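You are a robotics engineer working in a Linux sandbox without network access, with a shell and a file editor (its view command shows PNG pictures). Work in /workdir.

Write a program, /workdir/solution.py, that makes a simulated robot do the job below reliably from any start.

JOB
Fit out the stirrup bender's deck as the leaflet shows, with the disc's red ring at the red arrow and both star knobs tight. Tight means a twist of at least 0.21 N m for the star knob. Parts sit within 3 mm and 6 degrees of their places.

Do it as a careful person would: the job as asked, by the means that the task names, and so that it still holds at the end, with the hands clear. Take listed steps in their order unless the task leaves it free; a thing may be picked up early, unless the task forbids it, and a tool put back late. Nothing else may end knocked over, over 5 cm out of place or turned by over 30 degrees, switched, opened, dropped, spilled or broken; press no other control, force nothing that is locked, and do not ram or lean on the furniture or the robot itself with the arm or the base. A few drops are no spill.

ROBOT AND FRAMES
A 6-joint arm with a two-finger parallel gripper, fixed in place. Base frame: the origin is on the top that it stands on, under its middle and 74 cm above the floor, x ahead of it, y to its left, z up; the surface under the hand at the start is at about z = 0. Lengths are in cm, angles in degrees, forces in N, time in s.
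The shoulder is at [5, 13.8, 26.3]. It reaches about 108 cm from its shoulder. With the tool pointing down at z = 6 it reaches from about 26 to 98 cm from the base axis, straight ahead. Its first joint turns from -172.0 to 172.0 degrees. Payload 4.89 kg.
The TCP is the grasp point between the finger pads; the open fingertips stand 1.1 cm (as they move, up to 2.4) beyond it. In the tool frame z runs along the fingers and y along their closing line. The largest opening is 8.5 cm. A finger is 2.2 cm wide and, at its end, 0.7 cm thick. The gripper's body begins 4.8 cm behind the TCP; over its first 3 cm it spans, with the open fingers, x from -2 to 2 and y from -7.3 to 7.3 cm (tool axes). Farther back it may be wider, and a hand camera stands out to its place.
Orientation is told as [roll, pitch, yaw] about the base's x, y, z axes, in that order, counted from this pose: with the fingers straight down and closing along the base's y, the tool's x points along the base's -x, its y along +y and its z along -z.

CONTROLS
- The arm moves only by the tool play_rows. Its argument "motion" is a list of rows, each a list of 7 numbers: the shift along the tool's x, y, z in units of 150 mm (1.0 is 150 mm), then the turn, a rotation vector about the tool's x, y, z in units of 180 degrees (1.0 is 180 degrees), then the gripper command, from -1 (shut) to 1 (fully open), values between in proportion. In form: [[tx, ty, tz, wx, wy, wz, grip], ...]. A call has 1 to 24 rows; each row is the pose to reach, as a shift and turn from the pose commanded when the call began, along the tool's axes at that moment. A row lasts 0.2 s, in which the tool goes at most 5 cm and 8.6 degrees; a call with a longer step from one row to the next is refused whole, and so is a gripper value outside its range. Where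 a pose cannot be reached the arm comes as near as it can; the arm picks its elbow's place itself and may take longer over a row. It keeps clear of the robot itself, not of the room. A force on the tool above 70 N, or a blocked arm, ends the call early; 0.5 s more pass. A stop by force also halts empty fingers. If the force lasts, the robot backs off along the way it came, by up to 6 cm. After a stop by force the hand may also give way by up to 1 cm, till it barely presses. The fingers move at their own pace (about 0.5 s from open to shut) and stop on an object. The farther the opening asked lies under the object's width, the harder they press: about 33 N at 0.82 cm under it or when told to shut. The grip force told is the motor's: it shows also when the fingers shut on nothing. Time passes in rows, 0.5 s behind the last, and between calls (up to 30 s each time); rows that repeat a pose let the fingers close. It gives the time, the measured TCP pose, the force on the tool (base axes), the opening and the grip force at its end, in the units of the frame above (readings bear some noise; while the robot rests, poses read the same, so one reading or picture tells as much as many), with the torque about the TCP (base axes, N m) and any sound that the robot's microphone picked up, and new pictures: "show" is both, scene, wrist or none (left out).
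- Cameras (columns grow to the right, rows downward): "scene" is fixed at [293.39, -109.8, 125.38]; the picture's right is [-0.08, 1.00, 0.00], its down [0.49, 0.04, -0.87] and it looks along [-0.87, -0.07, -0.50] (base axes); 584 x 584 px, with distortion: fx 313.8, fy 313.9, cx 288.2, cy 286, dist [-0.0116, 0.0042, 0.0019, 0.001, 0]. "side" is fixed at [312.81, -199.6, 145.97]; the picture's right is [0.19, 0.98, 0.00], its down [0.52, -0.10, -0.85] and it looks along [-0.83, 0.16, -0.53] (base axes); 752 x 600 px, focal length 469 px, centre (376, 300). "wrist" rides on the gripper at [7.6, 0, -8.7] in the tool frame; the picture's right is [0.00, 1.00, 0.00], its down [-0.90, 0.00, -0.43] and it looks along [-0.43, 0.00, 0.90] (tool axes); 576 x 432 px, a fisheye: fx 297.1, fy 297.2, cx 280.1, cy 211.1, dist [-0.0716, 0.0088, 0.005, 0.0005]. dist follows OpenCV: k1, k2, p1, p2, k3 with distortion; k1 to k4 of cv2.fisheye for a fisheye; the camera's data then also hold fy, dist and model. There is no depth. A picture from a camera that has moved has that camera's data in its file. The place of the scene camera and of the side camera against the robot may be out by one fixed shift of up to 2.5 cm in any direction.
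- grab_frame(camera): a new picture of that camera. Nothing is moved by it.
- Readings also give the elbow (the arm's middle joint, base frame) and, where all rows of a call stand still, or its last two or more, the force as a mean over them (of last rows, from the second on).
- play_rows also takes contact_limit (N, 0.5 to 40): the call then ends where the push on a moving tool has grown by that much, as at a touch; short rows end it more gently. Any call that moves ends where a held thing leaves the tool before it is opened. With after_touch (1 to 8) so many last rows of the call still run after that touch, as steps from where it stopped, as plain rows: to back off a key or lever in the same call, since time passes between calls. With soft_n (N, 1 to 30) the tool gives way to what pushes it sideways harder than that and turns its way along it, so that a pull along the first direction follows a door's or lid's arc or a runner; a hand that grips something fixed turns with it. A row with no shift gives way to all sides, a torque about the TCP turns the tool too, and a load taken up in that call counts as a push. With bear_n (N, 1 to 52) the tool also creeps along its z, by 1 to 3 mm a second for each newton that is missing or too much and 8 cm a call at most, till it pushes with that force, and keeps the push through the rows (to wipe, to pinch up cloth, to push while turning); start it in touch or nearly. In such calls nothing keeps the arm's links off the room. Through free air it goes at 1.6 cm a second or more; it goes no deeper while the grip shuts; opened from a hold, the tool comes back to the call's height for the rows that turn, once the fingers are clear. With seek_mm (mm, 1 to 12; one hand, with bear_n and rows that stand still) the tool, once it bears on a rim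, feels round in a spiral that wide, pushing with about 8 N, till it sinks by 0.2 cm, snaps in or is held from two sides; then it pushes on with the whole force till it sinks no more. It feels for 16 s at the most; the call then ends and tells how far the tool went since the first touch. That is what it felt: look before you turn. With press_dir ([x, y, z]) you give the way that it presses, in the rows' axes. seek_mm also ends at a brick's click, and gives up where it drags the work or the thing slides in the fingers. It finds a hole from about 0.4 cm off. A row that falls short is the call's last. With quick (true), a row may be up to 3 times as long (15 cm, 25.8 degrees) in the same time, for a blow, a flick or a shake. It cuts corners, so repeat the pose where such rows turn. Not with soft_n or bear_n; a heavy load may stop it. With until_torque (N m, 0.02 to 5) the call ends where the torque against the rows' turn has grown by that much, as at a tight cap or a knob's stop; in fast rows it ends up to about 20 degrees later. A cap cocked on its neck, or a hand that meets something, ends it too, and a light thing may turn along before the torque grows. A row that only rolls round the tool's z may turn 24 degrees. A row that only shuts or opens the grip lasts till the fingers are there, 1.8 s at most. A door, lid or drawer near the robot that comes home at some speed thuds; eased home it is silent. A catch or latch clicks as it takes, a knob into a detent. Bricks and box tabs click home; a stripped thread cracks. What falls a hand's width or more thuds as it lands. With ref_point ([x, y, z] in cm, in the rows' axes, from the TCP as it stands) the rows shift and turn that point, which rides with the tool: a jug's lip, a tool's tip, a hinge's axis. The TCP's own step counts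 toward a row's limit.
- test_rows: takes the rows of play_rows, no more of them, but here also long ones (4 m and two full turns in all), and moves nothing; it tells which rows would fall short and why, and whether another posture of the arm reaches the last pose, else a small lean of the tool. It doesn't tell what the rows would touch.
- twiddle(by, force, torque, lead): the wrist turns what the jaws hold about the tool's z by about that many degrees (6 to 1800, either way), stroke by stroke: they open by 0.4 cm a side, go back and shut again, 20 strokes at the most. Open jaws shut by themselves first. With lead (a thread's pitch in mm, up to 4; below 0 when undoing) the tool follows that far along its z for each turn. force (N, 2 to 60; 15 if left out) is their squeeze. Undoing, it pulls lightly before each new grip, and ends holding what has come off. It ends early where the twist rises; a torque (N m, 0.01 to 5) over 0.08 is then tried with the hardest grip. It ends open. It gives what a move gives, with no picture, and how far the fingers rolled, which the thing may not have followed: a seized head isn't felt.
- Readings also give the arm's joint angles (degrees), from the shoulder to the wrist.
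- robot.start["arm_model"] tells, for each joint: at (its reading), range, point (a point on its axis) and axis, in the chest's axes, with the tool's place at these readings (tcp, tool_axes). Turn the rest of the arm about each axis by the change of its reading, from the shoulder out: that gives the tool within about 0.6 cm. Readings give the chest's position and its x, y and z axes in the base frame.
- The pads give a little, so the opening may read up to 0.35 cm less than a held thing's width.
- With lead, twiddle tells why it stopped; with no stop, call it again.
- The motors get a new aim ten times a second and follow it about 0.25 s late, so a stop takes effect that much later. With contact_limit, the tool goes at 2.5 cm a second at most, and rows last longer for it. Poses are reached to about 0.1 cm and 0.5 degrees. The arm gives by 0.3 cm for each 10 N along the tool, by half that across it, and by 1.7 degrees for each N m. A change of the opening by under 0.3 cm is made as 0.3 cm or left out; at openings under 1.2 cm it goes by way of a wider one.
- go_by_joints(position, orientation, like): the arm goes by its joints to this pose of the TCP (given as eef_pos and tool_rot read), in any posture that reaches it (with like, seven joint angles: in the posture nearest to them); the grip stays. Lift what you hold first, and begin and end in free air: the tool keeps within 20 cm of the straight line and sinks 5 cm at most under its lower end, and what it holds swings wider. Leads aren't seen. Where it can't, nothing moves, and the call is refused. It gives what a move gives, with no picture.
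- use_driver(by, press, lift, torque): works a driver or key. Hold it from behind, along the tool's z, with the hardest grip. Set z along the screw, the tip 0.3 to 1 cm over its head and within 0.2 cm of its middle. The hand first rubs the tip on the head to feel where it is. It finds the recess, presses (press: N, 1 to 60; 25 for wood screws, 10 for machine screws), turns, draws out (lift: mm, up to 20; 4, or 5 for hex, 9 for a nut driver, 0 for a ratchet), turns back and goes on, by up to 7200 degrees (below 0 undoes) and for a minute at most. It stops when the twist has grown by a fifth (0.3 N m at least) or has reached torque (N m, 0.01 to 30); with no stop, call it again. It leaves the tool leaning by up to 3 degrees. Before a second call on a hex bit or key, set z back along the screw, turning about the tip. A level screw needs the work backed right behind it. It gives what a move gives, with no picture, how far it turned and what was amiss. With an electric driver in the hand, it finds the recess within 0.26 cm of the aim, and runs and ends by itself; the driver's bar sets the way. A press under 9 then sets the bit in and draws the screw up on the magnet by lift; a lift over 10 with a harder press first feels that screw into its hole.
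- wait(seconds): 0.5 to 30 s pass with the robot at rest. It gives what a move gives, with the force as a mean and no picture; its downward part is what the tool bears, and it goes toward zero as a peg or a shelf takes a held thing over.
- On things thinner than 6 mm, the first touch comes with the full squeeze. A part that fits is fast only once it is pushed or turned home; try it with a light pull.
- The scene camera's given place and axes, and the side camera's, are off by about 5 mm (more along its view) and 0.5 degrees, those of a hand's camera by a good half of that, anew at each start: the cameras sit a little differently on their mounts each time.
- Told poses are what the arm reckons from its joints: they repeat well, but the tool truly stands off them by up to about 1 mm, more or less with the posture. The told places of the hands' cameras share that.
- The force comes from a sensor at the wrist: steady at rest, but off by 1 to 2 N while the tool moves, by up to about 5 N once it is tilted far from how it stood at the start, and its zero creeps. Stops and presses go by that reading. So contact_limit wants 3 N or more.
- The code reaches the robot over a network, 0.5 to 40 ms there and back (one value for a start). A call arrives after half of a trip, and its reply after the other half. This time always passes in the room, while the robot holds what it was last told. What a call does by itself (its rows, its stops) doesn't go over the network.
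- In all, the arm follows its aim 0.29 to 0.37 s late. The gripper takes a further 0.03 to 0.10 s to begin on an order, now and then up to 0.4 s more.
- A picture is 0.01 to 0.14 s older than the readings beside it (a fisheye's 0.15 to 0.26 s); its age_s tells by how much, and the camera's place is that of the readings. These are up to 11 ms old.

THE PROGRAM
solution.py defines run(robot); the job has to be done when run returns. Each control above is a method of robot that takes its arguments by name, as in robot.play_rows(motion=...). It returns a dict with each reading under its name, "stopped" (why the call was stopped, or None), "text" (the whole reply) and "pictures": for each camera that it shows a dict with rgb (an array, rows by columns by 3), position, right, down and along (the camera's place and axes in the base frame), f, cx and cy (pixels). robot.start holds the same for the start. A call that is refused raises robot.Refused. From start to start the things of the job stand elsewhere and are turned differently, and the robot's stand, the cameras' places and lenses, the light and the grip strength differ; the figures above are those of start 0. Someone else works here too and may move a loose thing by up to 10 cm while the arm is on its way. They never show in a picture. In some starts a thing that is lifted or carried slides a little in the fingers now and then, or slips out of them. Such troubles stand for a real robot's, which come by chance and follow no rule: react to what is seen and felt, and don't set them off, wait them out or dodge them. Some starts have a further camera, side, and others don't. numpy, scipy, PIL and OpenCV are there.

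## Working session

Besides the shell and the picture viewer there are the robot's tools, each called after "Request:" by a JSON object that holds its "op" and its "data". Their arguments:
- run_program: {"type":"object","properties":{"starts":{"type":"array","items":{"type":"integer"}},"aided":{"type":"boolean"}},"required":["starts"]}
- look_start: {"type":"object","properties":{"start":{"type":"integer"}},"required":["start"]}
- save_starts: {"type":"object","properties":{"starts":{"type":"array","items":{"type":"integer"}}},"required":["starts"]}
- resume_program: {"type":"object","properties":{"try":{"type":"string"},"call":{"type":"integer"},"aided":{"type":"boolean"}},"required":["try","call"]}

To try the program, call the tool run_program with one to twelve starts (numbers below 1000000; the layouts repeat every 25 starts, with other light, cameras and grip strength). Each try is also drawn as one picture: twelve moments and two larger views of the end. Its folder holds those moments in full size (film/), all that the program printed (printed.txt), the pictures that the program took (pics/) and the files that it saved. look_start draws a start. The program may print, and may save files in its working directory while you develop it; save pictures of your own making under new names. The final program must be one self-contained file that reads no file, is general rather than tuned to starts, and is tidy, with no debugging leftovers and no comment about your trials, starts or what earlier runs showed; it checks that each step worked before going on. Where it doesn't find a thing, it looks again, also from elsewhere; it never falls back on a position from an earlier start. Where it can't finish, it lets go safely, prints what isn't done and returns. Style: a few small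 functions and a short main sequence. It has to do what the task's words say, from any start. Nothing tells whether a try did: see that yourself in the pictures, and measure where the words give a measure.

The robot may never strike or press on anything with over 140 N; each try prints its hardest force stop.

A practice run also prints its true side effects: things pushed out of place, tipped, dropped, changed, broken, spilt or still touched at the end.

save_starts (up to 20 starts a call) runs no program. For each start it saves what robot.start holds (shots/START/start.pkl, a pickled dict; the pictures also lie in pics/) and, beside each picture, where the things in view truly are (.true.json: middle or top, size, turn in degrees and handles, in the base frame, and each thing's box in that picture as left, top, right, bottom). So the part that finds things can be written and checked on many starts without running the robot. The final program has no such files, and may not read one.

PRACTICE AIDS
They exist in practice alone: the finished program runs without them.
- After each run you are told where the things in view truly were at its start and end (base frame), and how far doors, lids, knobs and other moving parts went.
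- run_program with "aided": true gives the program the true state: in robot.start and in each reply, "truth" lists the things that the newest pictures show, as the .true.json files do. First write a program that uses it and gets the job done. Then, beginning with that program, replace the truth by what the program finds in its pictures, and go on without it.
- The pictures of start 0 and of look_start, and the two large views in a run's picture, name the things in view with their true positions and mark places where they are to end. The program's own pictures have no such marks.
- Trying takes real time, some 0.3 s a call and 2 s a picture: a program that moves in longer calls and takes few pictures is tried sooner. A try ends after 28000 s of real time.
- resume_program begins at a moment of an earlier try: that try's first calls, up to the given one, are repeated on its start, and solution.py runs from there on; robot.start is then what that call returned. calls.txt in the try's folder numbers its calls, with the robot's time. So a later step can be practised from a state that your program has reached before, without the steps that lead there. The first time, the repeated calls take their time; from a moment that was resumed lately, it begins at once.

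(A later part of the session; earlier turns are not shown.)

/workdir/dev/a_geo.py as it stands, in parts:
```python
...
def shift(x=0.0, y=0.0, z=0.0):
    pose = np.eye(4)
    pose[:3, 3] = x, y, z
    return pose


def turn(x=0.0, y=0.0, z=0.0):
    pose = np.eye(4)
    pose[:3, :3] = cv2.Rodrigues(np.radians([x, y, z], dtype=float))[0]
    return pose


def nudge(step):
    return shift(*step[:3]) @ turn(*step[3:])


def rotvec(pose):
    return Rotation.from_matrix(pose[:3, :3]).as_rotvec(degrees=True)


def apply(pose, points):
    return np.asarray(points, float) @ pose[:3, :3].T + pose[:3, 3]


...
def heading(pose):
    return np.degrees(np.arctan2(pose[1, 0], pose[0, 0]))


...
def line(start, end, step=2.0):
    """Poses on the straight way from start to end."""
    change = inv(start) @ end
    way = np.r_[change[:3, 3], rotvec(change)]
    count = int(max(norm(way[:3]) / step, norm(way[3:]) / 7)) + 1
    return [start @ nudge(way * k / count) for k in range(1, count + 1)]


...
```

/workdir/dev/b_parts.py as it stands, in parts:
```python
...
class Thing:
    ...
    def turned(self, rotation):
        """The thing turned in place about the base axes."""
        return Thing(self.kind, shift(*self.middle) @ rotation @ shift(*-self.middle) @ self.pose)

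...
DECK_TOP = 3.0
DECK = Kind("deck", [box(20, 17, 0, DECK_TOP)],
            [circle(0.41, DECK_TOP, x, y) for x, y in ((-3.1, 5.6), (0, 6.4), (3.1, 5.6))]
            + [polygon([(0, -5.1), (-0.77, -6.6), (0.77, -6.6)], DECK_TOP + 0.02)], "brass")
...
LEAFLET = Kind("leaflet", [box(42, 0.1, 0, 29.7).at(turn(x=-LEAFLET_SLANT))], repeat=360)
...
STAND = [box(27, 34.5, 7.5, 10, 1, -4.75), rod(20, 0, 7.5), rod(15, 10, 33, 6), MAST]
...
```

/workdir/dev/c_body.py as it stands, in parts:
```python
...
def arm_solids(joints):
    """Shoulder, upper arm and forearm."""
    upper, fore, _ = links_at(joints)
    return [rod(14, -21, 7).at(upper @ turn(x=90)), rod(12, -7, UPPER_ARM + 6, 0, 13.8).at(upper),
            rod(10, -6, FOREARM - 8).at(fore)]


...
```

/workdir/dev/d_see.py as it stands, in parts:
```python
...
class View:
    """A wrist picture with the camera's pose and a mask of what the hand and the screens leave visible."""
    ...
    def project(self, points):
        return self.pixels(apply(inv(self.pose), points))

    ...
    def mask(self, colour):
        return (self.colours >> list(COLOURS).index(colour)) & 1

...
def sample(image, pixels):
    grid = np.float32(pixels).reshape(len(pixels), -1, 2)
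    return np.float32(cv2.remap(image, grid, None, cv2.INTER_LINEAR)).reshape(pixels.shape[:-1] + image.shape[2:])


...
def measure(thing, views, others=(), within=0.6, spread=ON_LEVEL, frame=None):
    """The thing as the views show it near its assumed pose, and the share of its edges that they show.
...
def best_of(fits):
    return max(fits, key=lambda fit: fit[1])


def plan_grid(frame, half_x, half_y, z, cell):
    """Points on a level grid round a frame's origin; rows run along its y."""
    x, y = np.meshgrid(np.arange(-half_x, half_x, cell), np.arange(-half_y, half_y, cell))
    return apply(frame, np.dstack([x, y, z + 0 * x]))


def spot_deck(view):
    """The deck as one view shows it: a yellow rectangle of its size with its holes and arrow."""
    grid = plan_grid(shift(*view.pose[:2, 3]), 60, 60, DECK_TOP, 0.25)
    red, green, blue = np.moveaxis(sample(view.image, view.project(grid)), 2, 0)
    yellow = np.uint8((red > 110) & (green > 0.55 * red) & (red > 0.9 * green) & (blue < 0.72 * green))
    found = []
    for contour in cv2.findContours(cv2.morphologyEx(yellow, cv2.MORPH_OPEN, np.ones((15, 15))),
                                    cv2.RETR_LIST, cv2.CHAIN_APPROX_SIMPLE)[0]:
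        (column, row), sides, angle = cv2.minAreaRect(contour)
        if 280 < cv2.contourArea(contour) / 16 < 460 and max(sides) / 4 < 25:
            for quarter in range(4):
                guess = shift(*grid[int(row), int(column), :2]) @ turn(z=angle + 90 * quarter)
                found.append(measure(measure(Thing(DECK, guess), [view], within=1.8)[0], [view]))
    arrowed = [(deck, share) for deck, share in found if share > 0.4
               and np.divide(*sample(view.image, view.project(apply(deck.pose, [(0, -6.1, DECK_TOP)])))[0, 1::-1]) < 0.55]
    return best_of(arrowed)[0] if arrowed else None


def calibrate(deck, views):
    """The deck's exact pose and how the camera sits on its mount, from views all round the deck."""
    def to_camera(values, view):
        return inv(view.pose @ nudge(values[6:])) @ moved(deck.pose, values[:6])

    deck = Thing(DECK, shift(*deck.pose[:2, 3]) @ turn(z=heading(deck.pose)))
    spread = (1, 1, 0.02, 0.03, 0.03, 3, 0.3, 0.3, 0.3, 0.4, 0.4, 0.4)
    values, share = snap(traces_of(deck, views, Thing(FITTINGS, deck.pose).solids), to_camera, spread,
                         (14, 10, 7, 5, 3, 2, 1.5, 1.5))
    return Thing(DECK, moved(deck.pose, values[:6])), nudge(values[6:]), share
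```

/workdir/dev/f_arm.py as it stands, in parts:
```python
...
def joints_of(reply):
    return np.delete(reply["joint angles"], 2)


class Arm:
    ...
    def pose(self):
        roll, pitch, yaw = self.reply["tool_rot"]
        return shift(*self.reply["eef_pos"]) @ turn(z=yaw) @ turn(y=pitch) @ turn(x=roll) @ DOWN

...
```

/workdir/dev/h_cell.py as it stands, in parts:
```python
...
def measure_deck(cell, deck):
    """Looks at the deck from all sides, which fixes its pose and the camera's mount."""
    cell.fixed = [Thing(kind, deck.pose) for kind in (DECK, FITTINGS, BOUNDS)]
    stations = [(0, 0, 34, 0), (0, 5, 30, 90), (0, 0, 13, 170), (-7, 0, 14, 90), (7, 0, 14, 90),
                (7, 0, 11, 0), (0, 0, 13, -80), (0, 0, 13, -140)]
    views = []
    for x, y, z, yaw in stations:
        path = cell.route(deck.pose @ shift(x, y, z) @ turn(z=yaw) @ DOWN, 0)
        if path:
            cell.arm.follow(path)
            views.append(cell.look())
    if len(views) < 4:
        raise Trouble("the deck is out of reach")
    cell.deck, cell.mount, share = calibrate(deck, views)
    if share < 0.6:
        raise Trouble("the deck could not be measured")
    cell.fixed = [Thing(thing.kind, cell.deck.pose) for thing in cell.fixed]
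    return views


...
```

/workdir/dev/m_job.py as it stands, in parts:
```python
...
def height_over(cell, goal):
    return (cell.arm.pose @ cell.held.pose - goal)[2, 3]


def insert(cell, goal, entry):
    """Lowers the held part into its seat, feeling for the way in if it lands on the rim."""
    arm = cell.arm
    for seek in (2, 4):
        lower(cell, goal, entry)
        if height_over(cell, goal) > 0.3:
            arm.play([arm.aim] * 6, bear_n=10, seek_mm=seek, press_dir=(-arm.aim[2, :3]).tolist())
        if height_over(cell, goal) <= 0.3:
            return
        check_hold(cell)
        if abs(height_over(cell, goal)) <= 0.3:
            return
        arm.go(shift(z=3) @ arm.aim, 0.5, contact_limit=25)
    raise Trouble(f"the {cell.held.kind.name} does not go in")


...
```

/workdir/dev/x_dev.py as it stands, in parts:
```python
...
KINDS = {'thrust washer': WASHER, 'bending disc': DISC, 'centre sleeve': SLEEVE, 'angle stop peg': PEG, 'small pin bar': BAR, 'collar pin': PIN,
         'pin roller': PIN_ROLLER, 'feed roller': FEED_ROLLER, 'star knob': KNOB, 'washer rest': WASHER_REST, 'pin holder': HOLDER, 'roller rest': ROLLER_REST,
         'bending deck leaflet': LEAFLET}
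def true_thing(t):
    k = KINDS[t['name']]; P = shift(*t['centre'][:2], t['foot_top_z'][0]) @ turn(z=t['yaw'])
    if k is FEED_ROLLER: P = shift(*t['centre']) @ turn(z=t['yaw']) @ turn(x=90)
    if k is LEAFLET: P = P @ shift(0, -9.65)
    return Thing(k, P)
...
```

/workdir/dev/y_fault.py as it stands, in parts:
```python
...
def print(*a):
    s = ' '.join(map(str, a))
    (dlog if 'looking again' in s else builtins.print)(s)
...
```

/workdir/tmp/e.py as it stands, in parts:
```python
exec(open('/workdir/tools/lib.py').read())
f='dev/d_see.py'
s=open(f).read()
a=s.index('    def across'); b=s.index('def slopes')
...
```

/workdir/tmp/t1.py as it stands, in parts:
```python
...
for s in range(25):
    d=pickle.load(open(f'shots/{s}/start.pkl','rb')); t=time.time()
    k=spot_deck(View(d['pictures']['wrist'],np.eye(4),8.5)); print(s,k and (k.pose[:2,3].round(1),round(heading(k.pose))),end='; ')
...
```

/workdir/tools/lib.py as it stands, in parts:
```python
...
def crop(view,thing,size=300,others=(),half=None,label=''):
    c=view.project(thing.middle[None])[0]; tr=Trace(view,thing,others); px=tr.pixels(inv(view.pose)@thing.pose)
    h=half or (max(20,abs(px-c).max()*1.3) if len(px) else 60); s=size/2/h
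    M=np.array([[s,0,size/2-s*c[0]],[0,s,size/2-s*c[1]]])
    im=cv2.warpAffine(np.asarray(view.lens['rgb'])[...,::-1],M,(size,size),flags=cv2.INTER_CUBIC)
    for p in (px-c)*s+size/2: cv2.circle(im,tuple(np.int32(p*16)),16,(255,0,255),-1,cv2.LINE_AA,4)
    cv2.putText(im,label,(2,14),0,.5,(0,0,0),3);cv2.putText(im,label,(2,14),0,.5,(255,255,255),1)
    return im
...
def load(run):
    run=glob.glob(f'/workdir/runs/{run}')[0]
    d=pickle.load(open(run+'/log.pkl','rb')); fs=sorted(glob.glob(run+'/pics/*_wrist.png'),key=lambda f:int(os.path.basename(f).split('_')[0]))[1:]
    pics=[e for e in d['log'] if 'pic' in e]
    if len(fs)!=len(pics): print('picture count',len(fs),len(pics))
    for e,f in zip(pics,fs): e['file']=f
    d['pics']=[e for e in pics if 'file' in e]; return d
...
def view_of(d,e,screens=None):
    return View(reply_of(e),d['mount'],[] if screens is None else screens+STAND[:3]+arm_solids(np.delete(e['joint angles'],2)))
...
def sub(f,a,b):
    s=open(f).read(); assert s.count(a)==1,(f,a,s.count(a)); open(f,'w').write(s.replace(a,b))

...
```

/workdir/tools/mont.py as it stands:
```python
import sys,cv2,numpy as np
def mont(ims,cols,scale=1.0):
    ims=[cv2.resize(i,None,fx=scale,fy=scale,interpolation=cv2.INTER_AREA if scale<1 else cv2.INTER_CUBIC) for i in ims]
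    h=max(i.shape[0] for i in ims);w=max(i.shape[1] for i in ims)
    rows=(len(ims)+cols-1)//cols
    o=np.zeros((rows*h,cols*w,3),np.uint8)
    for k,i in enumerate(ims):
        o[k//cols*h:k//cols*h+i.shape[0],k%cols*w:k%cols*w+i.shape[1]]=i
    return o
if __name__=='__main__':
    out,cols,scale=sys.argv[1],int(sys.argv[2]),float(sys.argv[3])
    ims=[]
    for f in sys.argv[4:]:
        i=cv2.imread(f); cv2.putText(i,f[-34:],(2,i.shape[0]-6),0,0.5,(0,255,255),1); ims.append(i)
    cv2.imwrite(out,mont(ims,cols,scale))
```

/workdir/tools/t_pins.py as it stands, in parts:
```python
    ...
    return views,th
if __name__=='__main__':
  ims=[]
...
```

View /workdir/tmp/a.png

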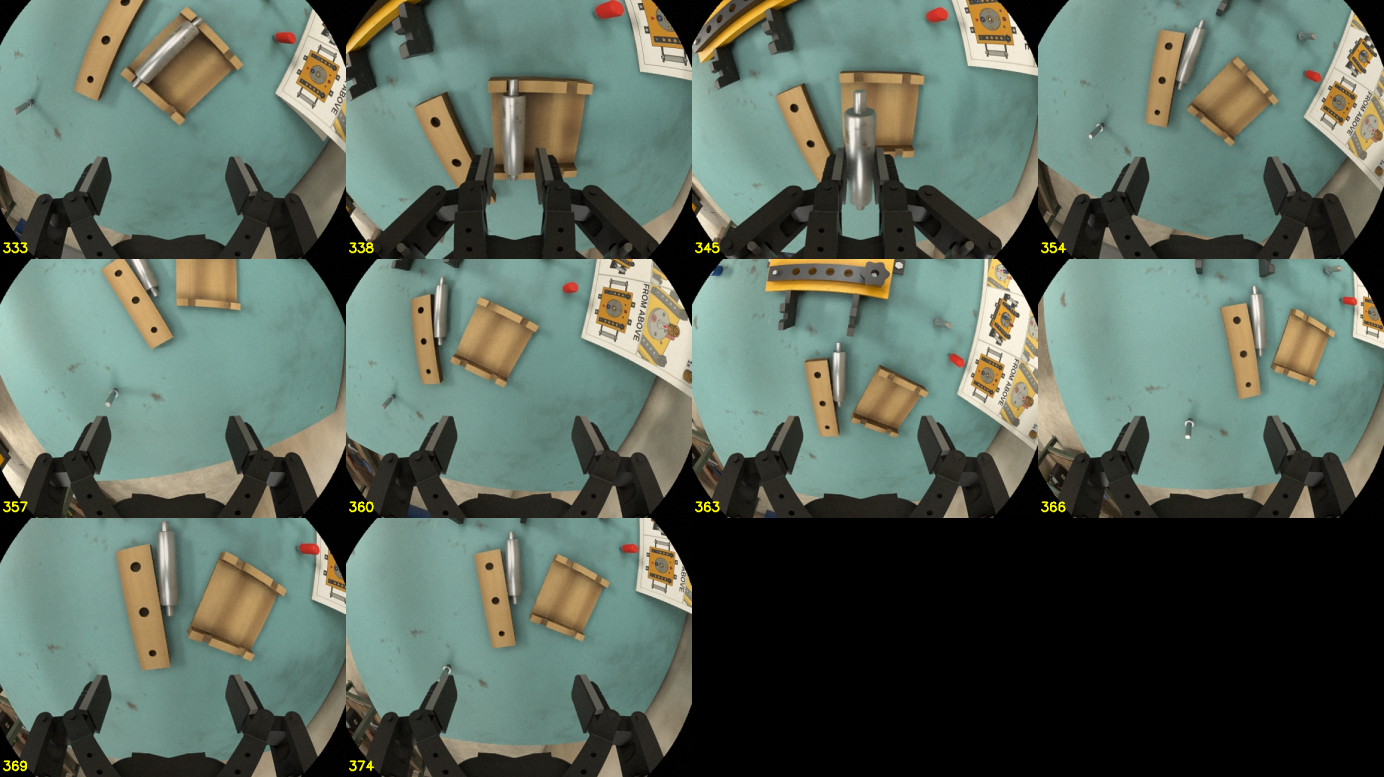

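```bash
cd /workdir; cat > tmp/s.py <<'E'
exec(open('/workdir/tools/lib.py').read())
d=load('016_start27'); ims=[]
for e in d['pics']:
    if e['n'] in (333,369,389,354):
        v=view_of(d,e,[])
        t=[t for t in e['truth'] if t['name']=='feed roller' and t['centre'][0]>60][0]; print(t)
        F=shift(*t['centre'][:2])@turn(z=t['yaw']+90)
        g=plan_grid(F,6,1.6,t['centre'][2],0.01); im=np.uint8(sample(np.ascontiguousarray(v.lens['rgb']),v.project(g)))[...,::-1].copy()
        for x in (-4.2,-4,4,4.2): cv2.line(im,(int(600+x*100),0),(int(600+x*100),50),(0,0,255))
        ims.append(im)
cv2.imwrite('tmp/a.png',np.vstack(ims))
E
python3 tmp/s.py; grep -v plan_move runs/016_start22/dev.txt | cut -c1-150 | sed -n '/locate bending/,/fill bending/p'
```

```text
{'name': 'feed roller', 'centre': [79.5, 37.4, 1.8], 'size': [2.0, 10.6, 2.0], 'yaw': 73.0, 'tilt': 11, 'foot_top_z': [0.6, 3.0]}
{'name': 'feed roller', 'centre': [76.5, 31.2, 1.0], 'size': [2.0, 10.6, 2.0], 'yaw': -83.0, 'tilt': 169, 'foot_top_z': [-0.2, 2.2]}
{'name': 'feed roller', 'centre': [76.5, 31.2, 1.0], 'size': [2.0, 10.6, 2.0], 'yaw': -83.0, 'tilt': 169, 'foot_top_z': [-0.2, 2.2]}
{'name': 'feed roller', 'centre': [76.5, 31.2, 1.0], 'size': [2.0, 10.6, 2.0], 'yaw': -83.0, 'tilt': 169, 'foot_top_z': [-0.2, 2.2]}
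[140] locate bending disc@[-24.13 -4.24 0.57]t0 -> bending disc@[-24.12 -4.22 0.58]t0 true-est [-0.05 0.06 0.08] tilt 0 3s
[152] check_hold -> bending disc@[-23.44 -3.45 8.56]t0 true-est [-0.02 0.04 0.1 ] tilt 0 1s
[152] pick_up bending disc@[-24.12 -4.22 0.58]t0 grasp(l10 w1.6 c0) -> 14s
[155] check_hold -> bending disc@[-0.05 -0.02 7.88]t0 true-est [-0.03 0.13 -0.23] tilt 0 1s
[158] lower 0.90 -> bending disc@[-0.06 -0.01 4.3 ]t0 8s
[160] check_hold -> bending disc@[-0.02 -0.06 4.31]t1 true-est [ 0.03 0.06 -0.26] tilt 0 1s
[164] check_hold -> bending disc@[0.06 0.02 7.82]t0 true-est [ 0.02 0.04 -0.27] tilt 0 1s
[167] lower 0.90 -> bending disc@[-0.05 -0.04 4.28]t0 7s
[169] check_hold -> bending disc@[-0.01 -0.05 4.28]t0 true-est [ 0.01 0.06 -0.23] tilt 0 2s
[170] insert 0.90 RAISED the bending disc does not go in
[178] free_hand -> 12s
[194] find bending disc True -> bending disc@[ 0. -21.05 0.58]t0 true-est [0. 0.07 0.07] tilt 0 4s
[194] find collar pin True -> None 10s
[194] search_near bending disc@[ 0. -21.07 0.88]t0 -> 24s
[197] locate bending disc@[ 0. -21.05 0.58]t0 -> bending disc@[ 0.02 -21.03 0.58]t0 true-est [-0.02 0.08 0.07] tilt 0 7s
[209] check_hold -> bending disc@[ 1.1 -20.64 8.51]t0 true-est [-0. 0.16 0.04] tilt 0 1s
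[209] pick_up bending disc@[ 0.02 -21.03 0.58]t0 grasp(l10 w1.6 c0) -> 14s
[211] lower 0.90 RAISED stopped in row 6: the held thing left the tool; the commanded pose is now the measured one
[211] insert 0.90 RAISED stopped in row 6: the held thing left the tool; the commanded pose is now the measured one
[214] free_hand -> 2s
[230] find bending disc True -> bending disc@[ 1.82 -12.9 2.03]t19 true-est [-0.03 0.09 0.13] tilt 20 9s
[230] find collar pin True -> collar pin@[ 2.63 13.55 0.68]t94 true-est [-0. 0.12 0.02] tilt 94 13s
[230] search_near bending disc@[ 0.83 -3.65 8. ]t1 -> 33s
[233] locate bending disc@[ 1.82 -12.9 2.03]t19 -> bending disc@[ 1.83 -12.91 2.03]t19 true-est [-0.03 0.09 0.13] tilt 20 10s
[245] check_hold -> bending disc@[ 2.11 -14.02 10.12]t19 true-est [-0.01 0.08 0.04] tilt 20 2s
[245] pick_up bending disc@[ 1.83 -12.91 2.03]t19 grasp(l10 w1.6 c0) -> 14s
[248] check_hold -> bending disc@[-0.03 -0. 7.85]t0 true-est [-0.04 0.05 0.1 ] tilt 0 1s
[251] lower 0.90 -> bending disc@[-0.02 -0.04 3.96]t0 8s
[251] insert 0.90 -> bending disc@[-0.02 -0.04 3.96]t0 8s
[255] is_seated bending disc@[ 0. -0. 3.98]t0 -> True 0s
[255] fill bending disc -> 183s
```

View /workdir/tmp/a.png

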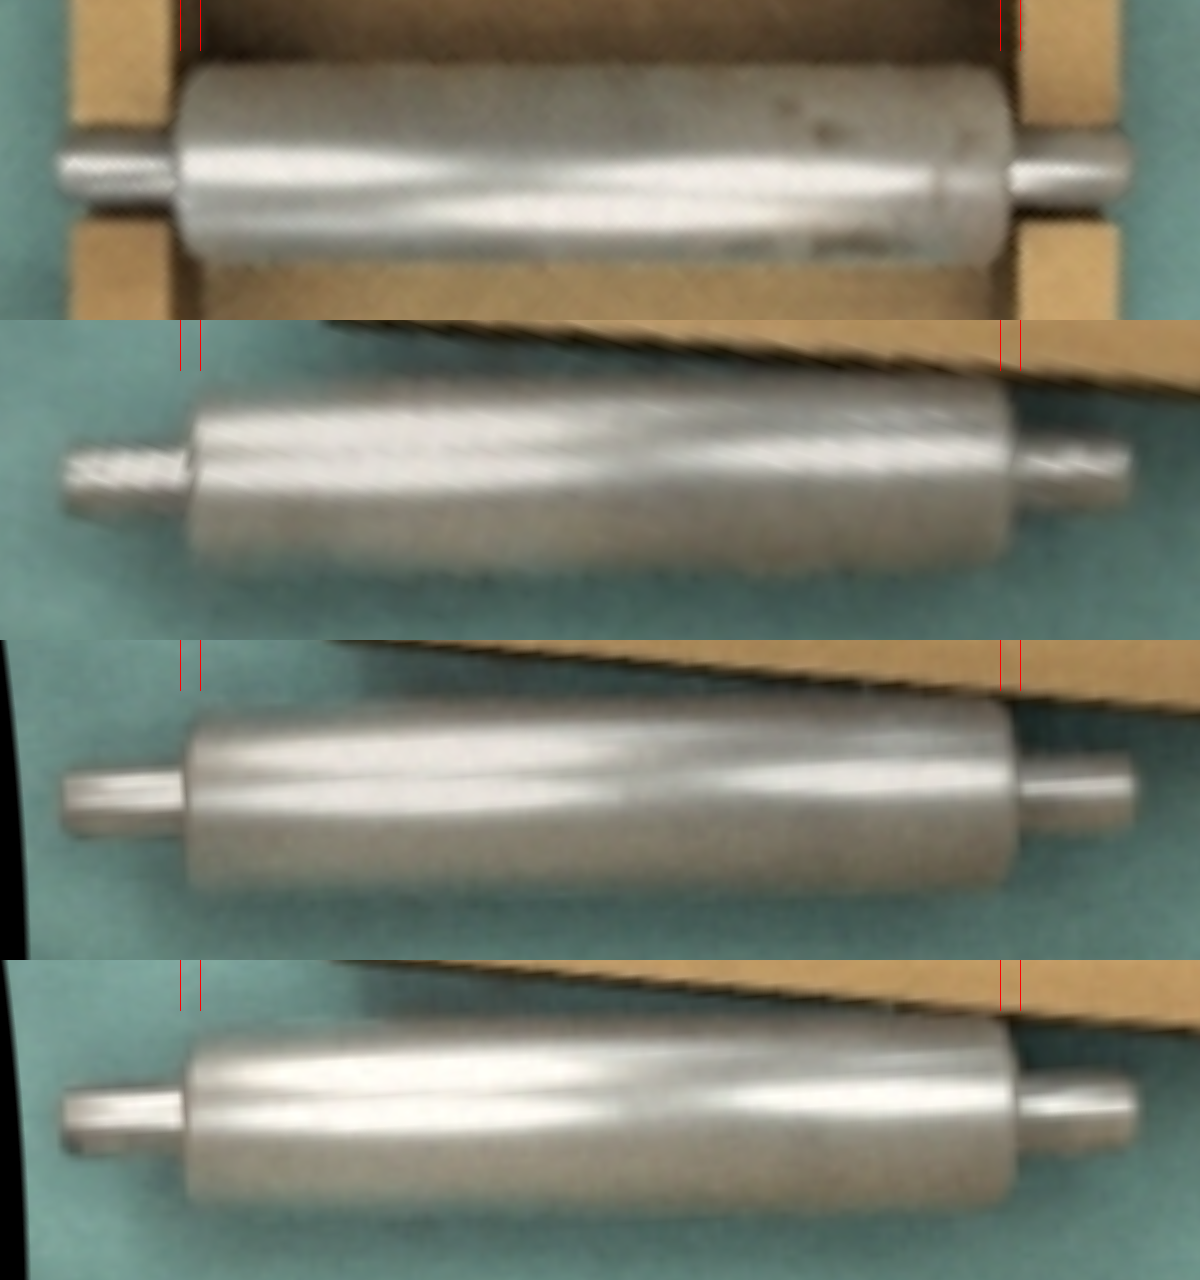

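Request:
{"op": "save_starts", "data": {"starts": [120,121,122,123,124,125,126,127,128,129,130,131,132,133,134,135,136,137,138,139]}}

```text
shots/120: start.pkl, pics/000_scene.true.json, pics/000_wrist.true.json, pics/000_side.true.json
shots/121: start.pkl, pics/000_scene.true.json, pics/000_wrist.true.json, pics/000_side.true.json
shots/122: start.pkl, pics/000_scene.true.json, pics/000_wrist.true.json, pics/000_side.true.json
shots/123: start.pkl, pics/000_scene.true.json, pics/000_wrist.true.json, pics/000_side.true.json
shots/124: start.pkl, pics/000_scene.true.json, pics/000_wrist.true.json, pics/000_side.true.json
shots/125: start.pkl, pics/000_scene.true.json, pics/000_wrist.true.json, pics/000_side.true.json
shots/126: start.pkl, pics/000_scene.true.json, pics/000_wrist.true.json, pics/000_side.true.json
shots/127: start.pkl, pics/000_scene.true.json, pics/000_wrist.true.json, pics/000_side.true.json
shots/128: start.pkl, pics/000_scene.true.json, pics/000_wrist.true.json, pics/000_side.true.json
shots/129: start.pkl, pics/000_scene.true.json, pics/000_wrist.true.json, pics/000_side.true.json
shots/130: start.pkl, pics/000_scene.true.json, pics/000_wrist.true.json, pics/000_side.true.json
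shots/131: start.pkl, pics/000_scene.true.json, pics/000_wrist.true.json, pics/000_side.true.json
shots/132: start.pkl, pics/000_scene.true.json, pics/000_wrist.true.json, pics/000_side.true.json
shots/133: start.pkl, pics/000_scene.true.json, pics/000_wrist.true.json, pics/000_side.true.json
shots/134: start.pkl, pics/000_scene.true.json, pics/000_wrist.true.json, pics/000_side.true.json
shots/135: start.pkl, pics/000_scene.true.json, pics/000_wrist.true.json, pics/000_side.true.json
shots/136: start.pkl, pics/000_scene.true.json, pics/000_wrist.true.json, pics/000_side.true.json
shots/137: start.pkl, pics/000_scene.true.json, pics/000_wrist.true.json, pics/000_side.true.json
shots/138: start.pkl, pics/000_scene.true.json, pics/000_wrist.true.json, pics/000_side.true.json
shots/139: start.pkl, pics/000_scene.true.json, pics/000_wrist.true.json, pics/000_side.true.json
```

Request:
{"op": "save_starts", "data": {"starts": [140,141,142,143,144,145,146,147,148,149,150,151,152,153,154,155,156,157,158,159]}}

```text
shots/140: start.pkl, pics/000_scene.true.json, pics/000_wrist.true.json, pics/000_side.true.json
shots/141: start.pkl, pics/000_scene.true.json, pics/000_wrist.true.json, pics/000_side.true.json
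shots/142: start.pkl, pics/000_scene.true.json, pics/000_wrist.true.json, pics/000_side.true.json
shots/143: start.pkl, pics/000_scene.true.json, pics/000_wrist.true.json, pics/000_side.true.json
shots/144: start.pkl, pics/000_scene.true.json, pics/000_wrist.true.json, pics/000_side.true.json
shots/145: start.pkl, pics/000_scene.true.json, pics/000_wrist.true.json, pics/000_side.true.json
shots/146: start.pkl, pics/000_scene.true.json, pics/000_wrist.true.json, pics/000_side.true.json
shots/147: start.pkl, pics/000_scene.true.json, pics/000_wrist.true.json, pics/000_side.true.json
shots/148: start.pkl, pics/000_scene.true.json, pics/000_wrist.true.json, pics/000_side.true.json
shots/149: start.pkl, pics/000_scene.true.json, pics/000_wrist.true.json, pics/000_side.true.json
shots/150: start.pkl, pics/000_scene.true.json, pics/000_wrist.true.json, pics/000_side.true.json
shots/151: start.pkl, pics/000_scene.true.json, pics/000_wrist.true.json, pics/000_side.true.json
shots/152: start.pkl, pics/000_scene.true.json, pics/000_wrist.true.json, pics/000_side.true.json
shots/153: start.pkl, pics/000_scene.true.json, pics/000_wrist.true.json, pics/000_side.true.json
shots/154: start.pkl, pics/000_scene.true.json, pics/000_wrist.true.json, pics/000_side.true.json
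shots/155: start.pkl, pics/000_scene.true.json, pics/000_wrist.true.json, pics/000_side.true.json
shots/156: start.pkl, pics/000_scene.true.json, pics/000_wrist.true.json, pics/000_side.true.json
shots/157: start.pkl, pics/000_scene.true.json, pics/000_wrist.true.json, pics/000_side.true.json
shots/158: start.pkl, pics/000_scene.true.json, pics/000_wrist.true.json, pics/000_side.true.json
shots/159: start.pkl, pics/000_scene.true.json, pics/000_wrist.true.json, pics/000_side.true.json
```

Request:
{"op": "save_starts", "data": {"starts": [160,161,162,163,164,165,166,167,168,169,170,171,172,173,174,175,176,177,178,179]}}

```text
shots/160: start.pkl, pics/000_scene.true.json, pics/000_wrist.true.json, pics/000_side.true.json
shots/161: start.pkl, pics/000_scene.true.json, pics/000_wrist.true.json, pics/000_side.true.json
shots/162: start.pkl, pics/000_scene.true.json, pics/000_wrist.true.json, pics/000_side.true.json
shots/163: start.pkl, pics/000_scene.true.json, pics/000_wrist.true.json, pics/000_side.true.json
shots/164: start.pkl, pics/000_scene.true.json, pics/000_wrist.true.json, pics/000_side.true.json
shots/165: start.pkl, pics/000_scene.true.json, pics/000_wrist.true.json, pics/000_side.true.json
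shots/166: start.pkl, pics/000_scene.true.json, pics/000_wrist.true.json, pics/000_side.true.json
shots/167: start.pkl, pics/000_scene.true.json, pics/000_wrist.true.json, pics/000_side.true.json
shots/168: start.pkl, pics/000_scene.true.json, pics/000_wrist.true.json, pics/000_side.true.json
shots/169: start.pkl, pics/000_scene.true.json, pics/000_wrist.true.json, pics/000_side.true.json
shots/170: start.pkl, pics/000_scene.true.json, pics/000_wrist.true.json, pics/000_side.true.json
shots/171: start.pkl, pics/000_scene.true.json, pics/000_wrist.true.json, pics/000_side.true.json
shots/172: start.pkl, pics/000_scene.true.json, pics/000_wrist.true.json, pics/000_side.true.json
shots/173: start.pkl, pics/000_scene.true.json, pics/000_wrist.true.json, pics/000_side.true.json
shots/174: start.pkl, pics/000_scene.true.json, pics/000_wrist.true.json, pics/000_side.true.json
shots/175: start.pkl, pics/000_scene.true.json, pics/000_wrist.true.json, pics/000_side.true.json
shots/176: start.pkl, pics/000_scene.true.json, pics/000_wrist.true.json, pics/000_side.true.json
shots/177: start.pkl, pics/000_scene.true.json, pics/000_wrist.true.json, pics/000_side.true.json
shots/178: start.pkl, pics/000_scene.true.json, pics/000_wrist.true.json, pics/000_side.true.json
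shots/179: start.pkl, pics/000_scene.true.json, pics/000_wrist.true.json, pics/000_side.true.json
```

Request:
{"op": "save_starts", "data": {"starts": [180,181,182,183,184,185,186,187,188,189,190,191,192,193,194,195,196,197,198,35]}}

```text
shots/180: start.pkl, pics/000_scene.true.json, pics/000_wrist.true.json, pics/000_side.true.json
shots/181: start.pkl, pics/000_scene.true.json, pics/000_wrist.true.json, pics/000_side.true.json
shots/182: start.pkl, pics/000_scene.true.json, pics/000_wrist.true.json, pics/000_side.true.json
shots/183: start.pkl, pics/000_scene.true.json, pics/000_wrist.true.json, pics/000_side.true.json
shots/184: start.pkl, pics/000_scene.true.json, pics/000_wrist.true.json, pics/000_side.true.json
shots/185: start.pkl, pics/000_scene.true.json, pics/000_wrist.true.json, pics/000_side.true.json
shots/186: start.pkl, pics/000_scene.true.json, pics/000_wrist.true.json, pics/000_side.true.json
shots/187: start.pkl, pics/000_scene.true.json, pics/000_wrist.true.json, pics/000_side.true.json
shots/188: start.pkl, pics/000_scene.true.json, pics/000_wrist.true.json, pics/000_side.true.json
shots/189: start.pkl, pics/000_scene.true.json, pics/000_wrist.true.json, pics/000_side.true.json
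shots/190: start.pkl, pics/000_scene.true.json, pics/000_wrist.true.json, pics/000_side.true.json
shots/191: start.pkl, pics/000_scene.true.json, pics/000_wrist.true.json, pics/000_side.true.json
shots/192: start.pkl, pics/000_scene.true.json, pics/000_wrist.true.json, pics/000_side.true.json
shots/193: start.pkl, pics/000_scene.true.json, pics/000_wrist.true.json, pics/000_side.true.json
shots/194: start.pkl, pics/000_scene.true.json, pics/000_wrist.true.json, pics/000_side.true.json
shots/195: start.pkl, pics/000_scene.true.json, pics/000_wrist.true.json, pics/000_side.true.json
shots/196: start.pkl, pics/000_scene.true.json, pics/000_wrist.true.json, pics/000_side.true.json
shots/197: start.pkl, pics/000_scene.true.json, pics/000_wrist.true.json, pics/000_side.true.json
shots/198: start.pkl, pics/000_scene.true.json, pics/000_wrist.true.json, pics/000_side.true.json
shots/35: start.pkl, pics/000_scene.true.json, pics/000_wrist.true.json, pics/000_side.true.json
```

```bash
cd /workdir; ls shots/100 shots/100/pics; head -c 700 shots/100/pics/000_wrist.true.json; python3 - <<'E'
import pickle,json
s=pickle.load(open('shots/100/start.pkl','rb')); print(s.keys()); print(s['pictures']['wrist'].keys())
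print([t['name'] for t in json.load(open('shots/100/pics/000_scene.true.json'))])
E
```

```text
shots/100:
pics
start.pkl

shots/100/pics:
000_scene.json
000_scene.png
000_scene.true.json
000_side.json
000_side.png
000_side.true.json
000_wrist.json
000_wrist.png
000_wrist.true.json
{"time_s": 0.0, "things": [{"name": "thrust washer", "centre": [31.9, 31.2, 1.4], "size": [4.6, 4.6, 0.4], "yaw": -29.0, "tilt": 0, "foot_top_z": [1.2, 1.6], "box": [126, 166, 151, 194]}, {"name": "bending disc", "centre": [31.4, 8.8, 2.5], "size": [9.0, 9.0, 5.0], "yaw": 99.0, "tilt": 0, "foot_top_z": [0.0, 5.0], "box": [35, 157, 70, 205]}, {"name": "centre sleeve", "centre": [57.8, 38.4, 1.3], "size": [3.0, 3.0, 2.6], "yaw": 150.0, "tilt": 0, "foot_top_z": [0.0, 2.6], "box": [191, 295, 210, 315]}, {"name": "small pin bar", "centre": [18.0, 22.6, 0.8], "size": [2.2, 14.8, 1.6], "yaw": 3.0, "tilt": 0, "foot_top_z": [0.0, 1.6], "box": [54, 85, 129, 121]}, {"name": "pin roller", "centre": [93.dict_keys(['stopped', 'text', 't', 'eef_pos', 'tool_rot', 'force', 'ft_torque', 'finger_gap', 'gripper_force', 'joint angles', 'elbow', 'chest position', 'chest axes', 'pictures', 'arm_model'])
dict_keys(['position', 'right', 'down', 'along', 'f', 'cx', 'cy', 'fy', 'dist', 'model', 'age_s', 'rgb'])Traceback (most recent call last):
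  File "<stdin>", line 3, in <module>
TypeError: string indices must be integers, not 'str'
```

```bash
cd /workdir; cat > tools/t_light.py <<'E'
exec(open('/workdir/tools/lib.py').read())
S=sorted(map(int,os.listdir('shots')))
DECKS={}
for r in glob.glob('runs/0*/log.pkl'):
    d=pickle.load(open(r,'rb'))
    if d.get('deck') is not None: DECKS[int(r.split('start')[1].split('/')[0])%25]=d['deck']
def start_view(s):
    r=pickle.load(open(f'shots/{s}/start.pkl','rb')); r['pictures']={'wrist':r['pictures']['wrist']}
    T={}
    for c in ('scene','side','wrist'):
        f=f'shots/{s}/pics/000_{c}.true.json'
        if os.path.exists(f):
            for t in json.load(open(f))['things']:
                if t['name'] in KINDS and (t['tilt']<20 or t['tilt']>160 or 'leaf' in t['name']): T[t['name'],tuple(t['centre'])]=true_thing(t)
    T=list(T.values()); L=[t for t in T if t.kind is LEAFLET]
    v=View(r,np.eye(4),STAND[:3]+arm_solids(joints_of(r))+(L[0].solids if L else []))
    return v,[t for t in T if t.kind is not LEAFLET]
if __name__=='__main__':
  O=[]
  for s in S:
    v,T=start_view(s); b=np.median(v.image[(v.mask('bench')*v.open)>0],0)
    g=cv2.cvtColor(np.ascontiguousarray(v.lens['rgb']),cv2.COLOR_RGB2GRAY).astype('f4'); m=cv2.erode(v.mask('bench')*v.open,np.ones((9,9)))>0
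    O.append((s,*b,np.log(b[0]/b[1]),np.log(b[2]/b[1]),np.median(abs(g-cv2.blur(g,(5,5)))[m])))
  O=np.array(O); print(np.percentile(O[:,1:],[0,5,25,50,75,95,100],axis=0).round(2))
  for c in (2,4,5,6):
    o=O[O[:,c].argsort()]; print(c,o[:5,0].astype(int),o[-8:,0].astype(int))
  print(O[O[:,0]==35])
  o=O[O[:,2].argsort()]; ims=[]
  for s in [*o[:4,0],*o[-8:,0]]:
    i=cv2.imread(f'shots/{int(s)}/pics/000_wrist.png'); cv2.putText(i,str(int(s)),(4,420),0,.7,(0,255,255),2); ims.append(i)
  cv2.imwrite('tmp/a.png',mont(ims,4,.6))
E
python3 tools/t_light.py
```

```text
[[ 94.   124.   116.    -0.35  -0.12   0.48]
 [112.2  144.2  140.2   -0.32  -0.08   0.52]
 [128.   168.   162.    -0.28  -0.05   0.64]
 [140.   180.   176.    -0.26  -0.03   0.84]
 [152.   199.   193.    -0.24   0.     1.2 ]
 [176.6  225.6  222.4   -0.19   0.03   1.52]
 [183.   243.   254.    -0.17   0.06   1.6 ]]
2 [105   9 168 101  13] [ 35 166 141 143 181 100 110 188]
4 [ 10 118 110 128  17] [194 157 134 176 124 119 180  20]
5 [130 194 180 119  20] [ 18 100 108 177 149 110 145 115]
6 [  5 120 150 164 118] [106 162 154 185 134 121 103 135]
[[ 35.   175.   220.   207.    -0.23  -0.06   0.72]]
```

View /workdir/tmp/a.png

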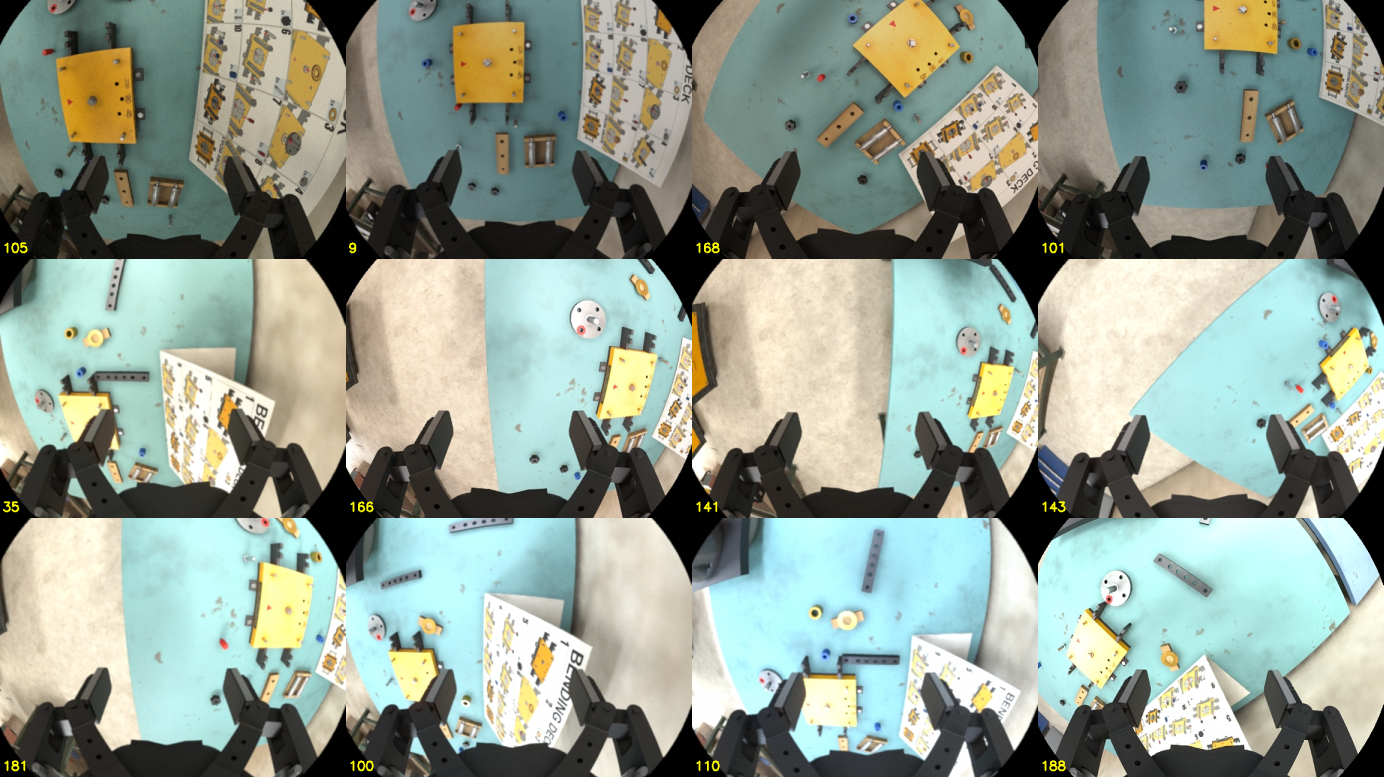

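```bash
cd /workdir
python3 - <<'E'
exec(open('/workdir/tools/lib.py').read())
s=open('dev/d_see.py').read(); a=s.index('def spot_deck'); b=s.index('def calibrate')
s=s[:a]+'''def shows_arrow(view, deck):
    points = apply(deck.pose, [(x, -6.1, DECK_TOP) for x in (0, -2, 2)])
    red, green, _ = sample(view.image, view.project(points)).T + 1
    return red[0] / green[0] > 1.08 * max(red[1:] / green[1:])


def spot_deck(view):
    """The deck as one view shows it: a yellow rectangle of its size with its holes and arrow; or None."""
    grid, found = plan_grid(shift(*view.pose[:2, 3]), 60, 60, DECK_TOP, 0.25), []
    red, green, blue = np.moveaxis(sample(view.image, view.project(grid)), 2, 0)
    for paleness in (0.6, 0.8, 0.95):
        yellow = np.uint8((red > 110) & (green > 0.55 * red) & (red > 0.9 * green) & (blue < paleness * green))
        yellow = cv2.morphologyEx(yellow, cv2.MORPH_OPEN, np.ones((15, 15)))
        for contour in cv2.findContours(yellow, cv2.RETR_LIST, cv2.CHAIN_APPROX_SIMPLE)[0]:
            (column, row), sides, angle = cv2.minAreaRect(contour)
            for quarter in range(4) if 280 < cv2.contourArea(contour) / 16 < 460 and max(sides) / 4 < 25 else []:
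                guess = shift(*grid[int(row), int(column), :2]) @ turn(z=angle + 90 * quarter)
                found.append(measure(measure(Thing(DECK, guess), [view], within=1.8)[0], [view]))
    found = [(deck, share) for deck, share in found if share > 0.4 and shows_arrow(view, deck)]
    return best_of(found)[0] if found else None


'''+s[b:]
open('dev/d_see.py','w').write(s)
sub('dev/m_job.py',"        if abs(height_over(cell, goal)) <= 0.3:\n","        if -0.3 <= height_over(cell, goal) <= 0.55:\n")
E
cat > tools/t_deck.py <<'E'
__name__='x'; exec(open('/workdir/tools/t_light.py').read())
R={'ok':0,'none':0,'miss':[],'bad':[]}
def test(v,D,label):
    k=spot_deck(v); vis=sample(v.open,v.project(Thing(DECK,D).points)).mean()
    if k is None:
        if vis>.97: R['miss'].append(label)
        else: R['none']+=1
    else:
        e=inv(D)@k.pose
        if norm(e[:3,3])<1.5 and norm(rotvec(e))<4: R['ok']+=1
        else: R['bad'].append((label,e[:2,3].round(1),round(heading(e)),round(float(vis),2)))
for s in S: test(start_view(s)[0],DECKS[s%25],s)
d=load('016_start35')
for e in d['pics']: test(view_of(d,e,[]),DECKS[10],f"35:{e['n']}")
print(R)
E
time python3 tools/t_deck.py
```

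```text
{'ok': 97, 'none': 35, 'miss': [13, 124, 188], 'bad': [(171, array([-0.5,  0.3]), -180, 0.73)]}
real	0m33.799s
user	0m31.203s
sys	0m0.853s
```

```bash
cd /workdir; python3 - <<'E'
__name__='x'; exec(open('/workdir/tools/t_light.py').read())
sub('dev/h_cell.py',"    cell.deck, cell.mount, share = calibrate(deck, views)\n","    cell.deck, share, cell.mount = best_of(calibrate(deck.turned(turn(z=way)), views) for way in (0, 180))\n")
sub('dev/d_see.py',"nudge(values[6:]), share\n","share, nudge(values[6:])\n")
sub('dev/d_see.py','"""The deck\'s exact pose and how the camera sits on its mount, from views all round the deck."""','"""The deck, the share of its edges that fit, and how the camera sits on its mount, from views all round it."""')
ims=[]
for s in (13,124,188,171):
    v,T=start_view(s); k=Thing(DECK,DECKS[s%25]); m,sh=measure(k,[v]); print(s,sh,shows_arrow(v,m),sample(v.image,v.project(apply(m.pose,[(x,-6.1,3) for x in (0,-2,2)]))).tolist()); ims.append(crop(v,m,340))
cv2.imwrite('tmp/a.png',np.hstack(ims))
E
```

```text
13 0.8472732 True [[168.0, 40.0, 38.0], [199.0, 149.0, 33.0], [198.0, 146.0, 32.0]]
124 0.48477593 True [[242.0, 81.0, 54.0], [254.0, 224.0, 107.0], [254.0, 225.0, 111.0]]
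188 0.8891158 True [[230.0, 159.0, 140.0], [254.0, 255.0, 239.0], [254.0, 254.0, 245.0]]
171 0.81747067 False [[76.0, 63.0, 53.0], [70.0, 61.0, 52.0], [127.0, 106.0, 69.0]]
```

View /workdir/tmp/a.png

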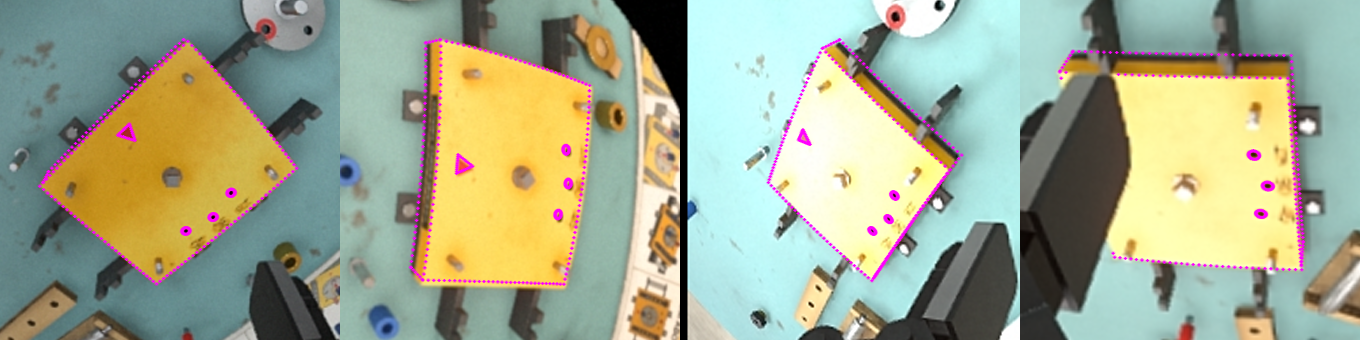

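```bash
cd /workdir; sed -i 's/for paleness in (0.6, 0.8, 0.95):/for paleness in (0.6, 0.8, 1.1):  # glare can bleach it white/' dev/d_see.py; python3 - <<'E'
__name__='x'; exec(open('/workdir/tools/t_light.py').read())
_m=measure
def measure(t,*a,**k):
    r=_m(t,*a,**k); f=lambda t:((inv(D)@t.pose)[:2,3].round(1),round(heading(inv(D)@t.pose),1))
    if abs(f(t)[1])<30: print(f(t),f(r[0]),r[1])
    return r
for s in (13,124,188):
    v,T=start_view(s); D=DECKS[s%25]; print(s,spot_deck(v) is not None)
E
```

```text
(array([ 0.5, -0.4]), np.float64(-0.0)) (array([ 0.4, -0.2]), np.float64(-0.2)) 0.850753
(array([ 0.4, -0.2]), np.float64(-0.2)) (array([ 0.4, -0.2]), np.float64(-0.2)) 0.8473048
13 True
(array([-0.4, -0.2]), np.float64(-0.0)) (array([-0.4,  0.4]), np.float64(0.0)) 0.35139886
(array([-0.4,  0.4]), np.float64(0.0)) (array([-0.4,  0.4]), np.float64(-0.3)) 0.36379617
(array([-0.4,  0.3]), np.float64(-0.0)) (array([-0.5,  0.7]), np.float64(-0.6)) 0.521531
(array([-0.5,  0.7]), np.float64(-0.6)) (array([-0.4,  0.4]), np.float64(-0.0)) 0.36902437
(array([-0.4,  0.3]), np.float64(-0.0)) (array([-0.5,  0.7]), np.float64(-0.6)) 0.521531
(array([-0.5,  0.7]), np.float64(-0.6)) (array([-0.4,  0.4]), np.float64(-0.0)) 0.36902437
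124 False
(array([-1. , -0.1]), np.float64(0.7)) (array([-0.5,  0.2]), np.float64(-0.0)) 0.8890395
(array([-0.5,  0.2]), np.float64(-0.0)) (array([-0.5,  0.2]), np.float64(-0.0)) 0.8921107
188 True
```

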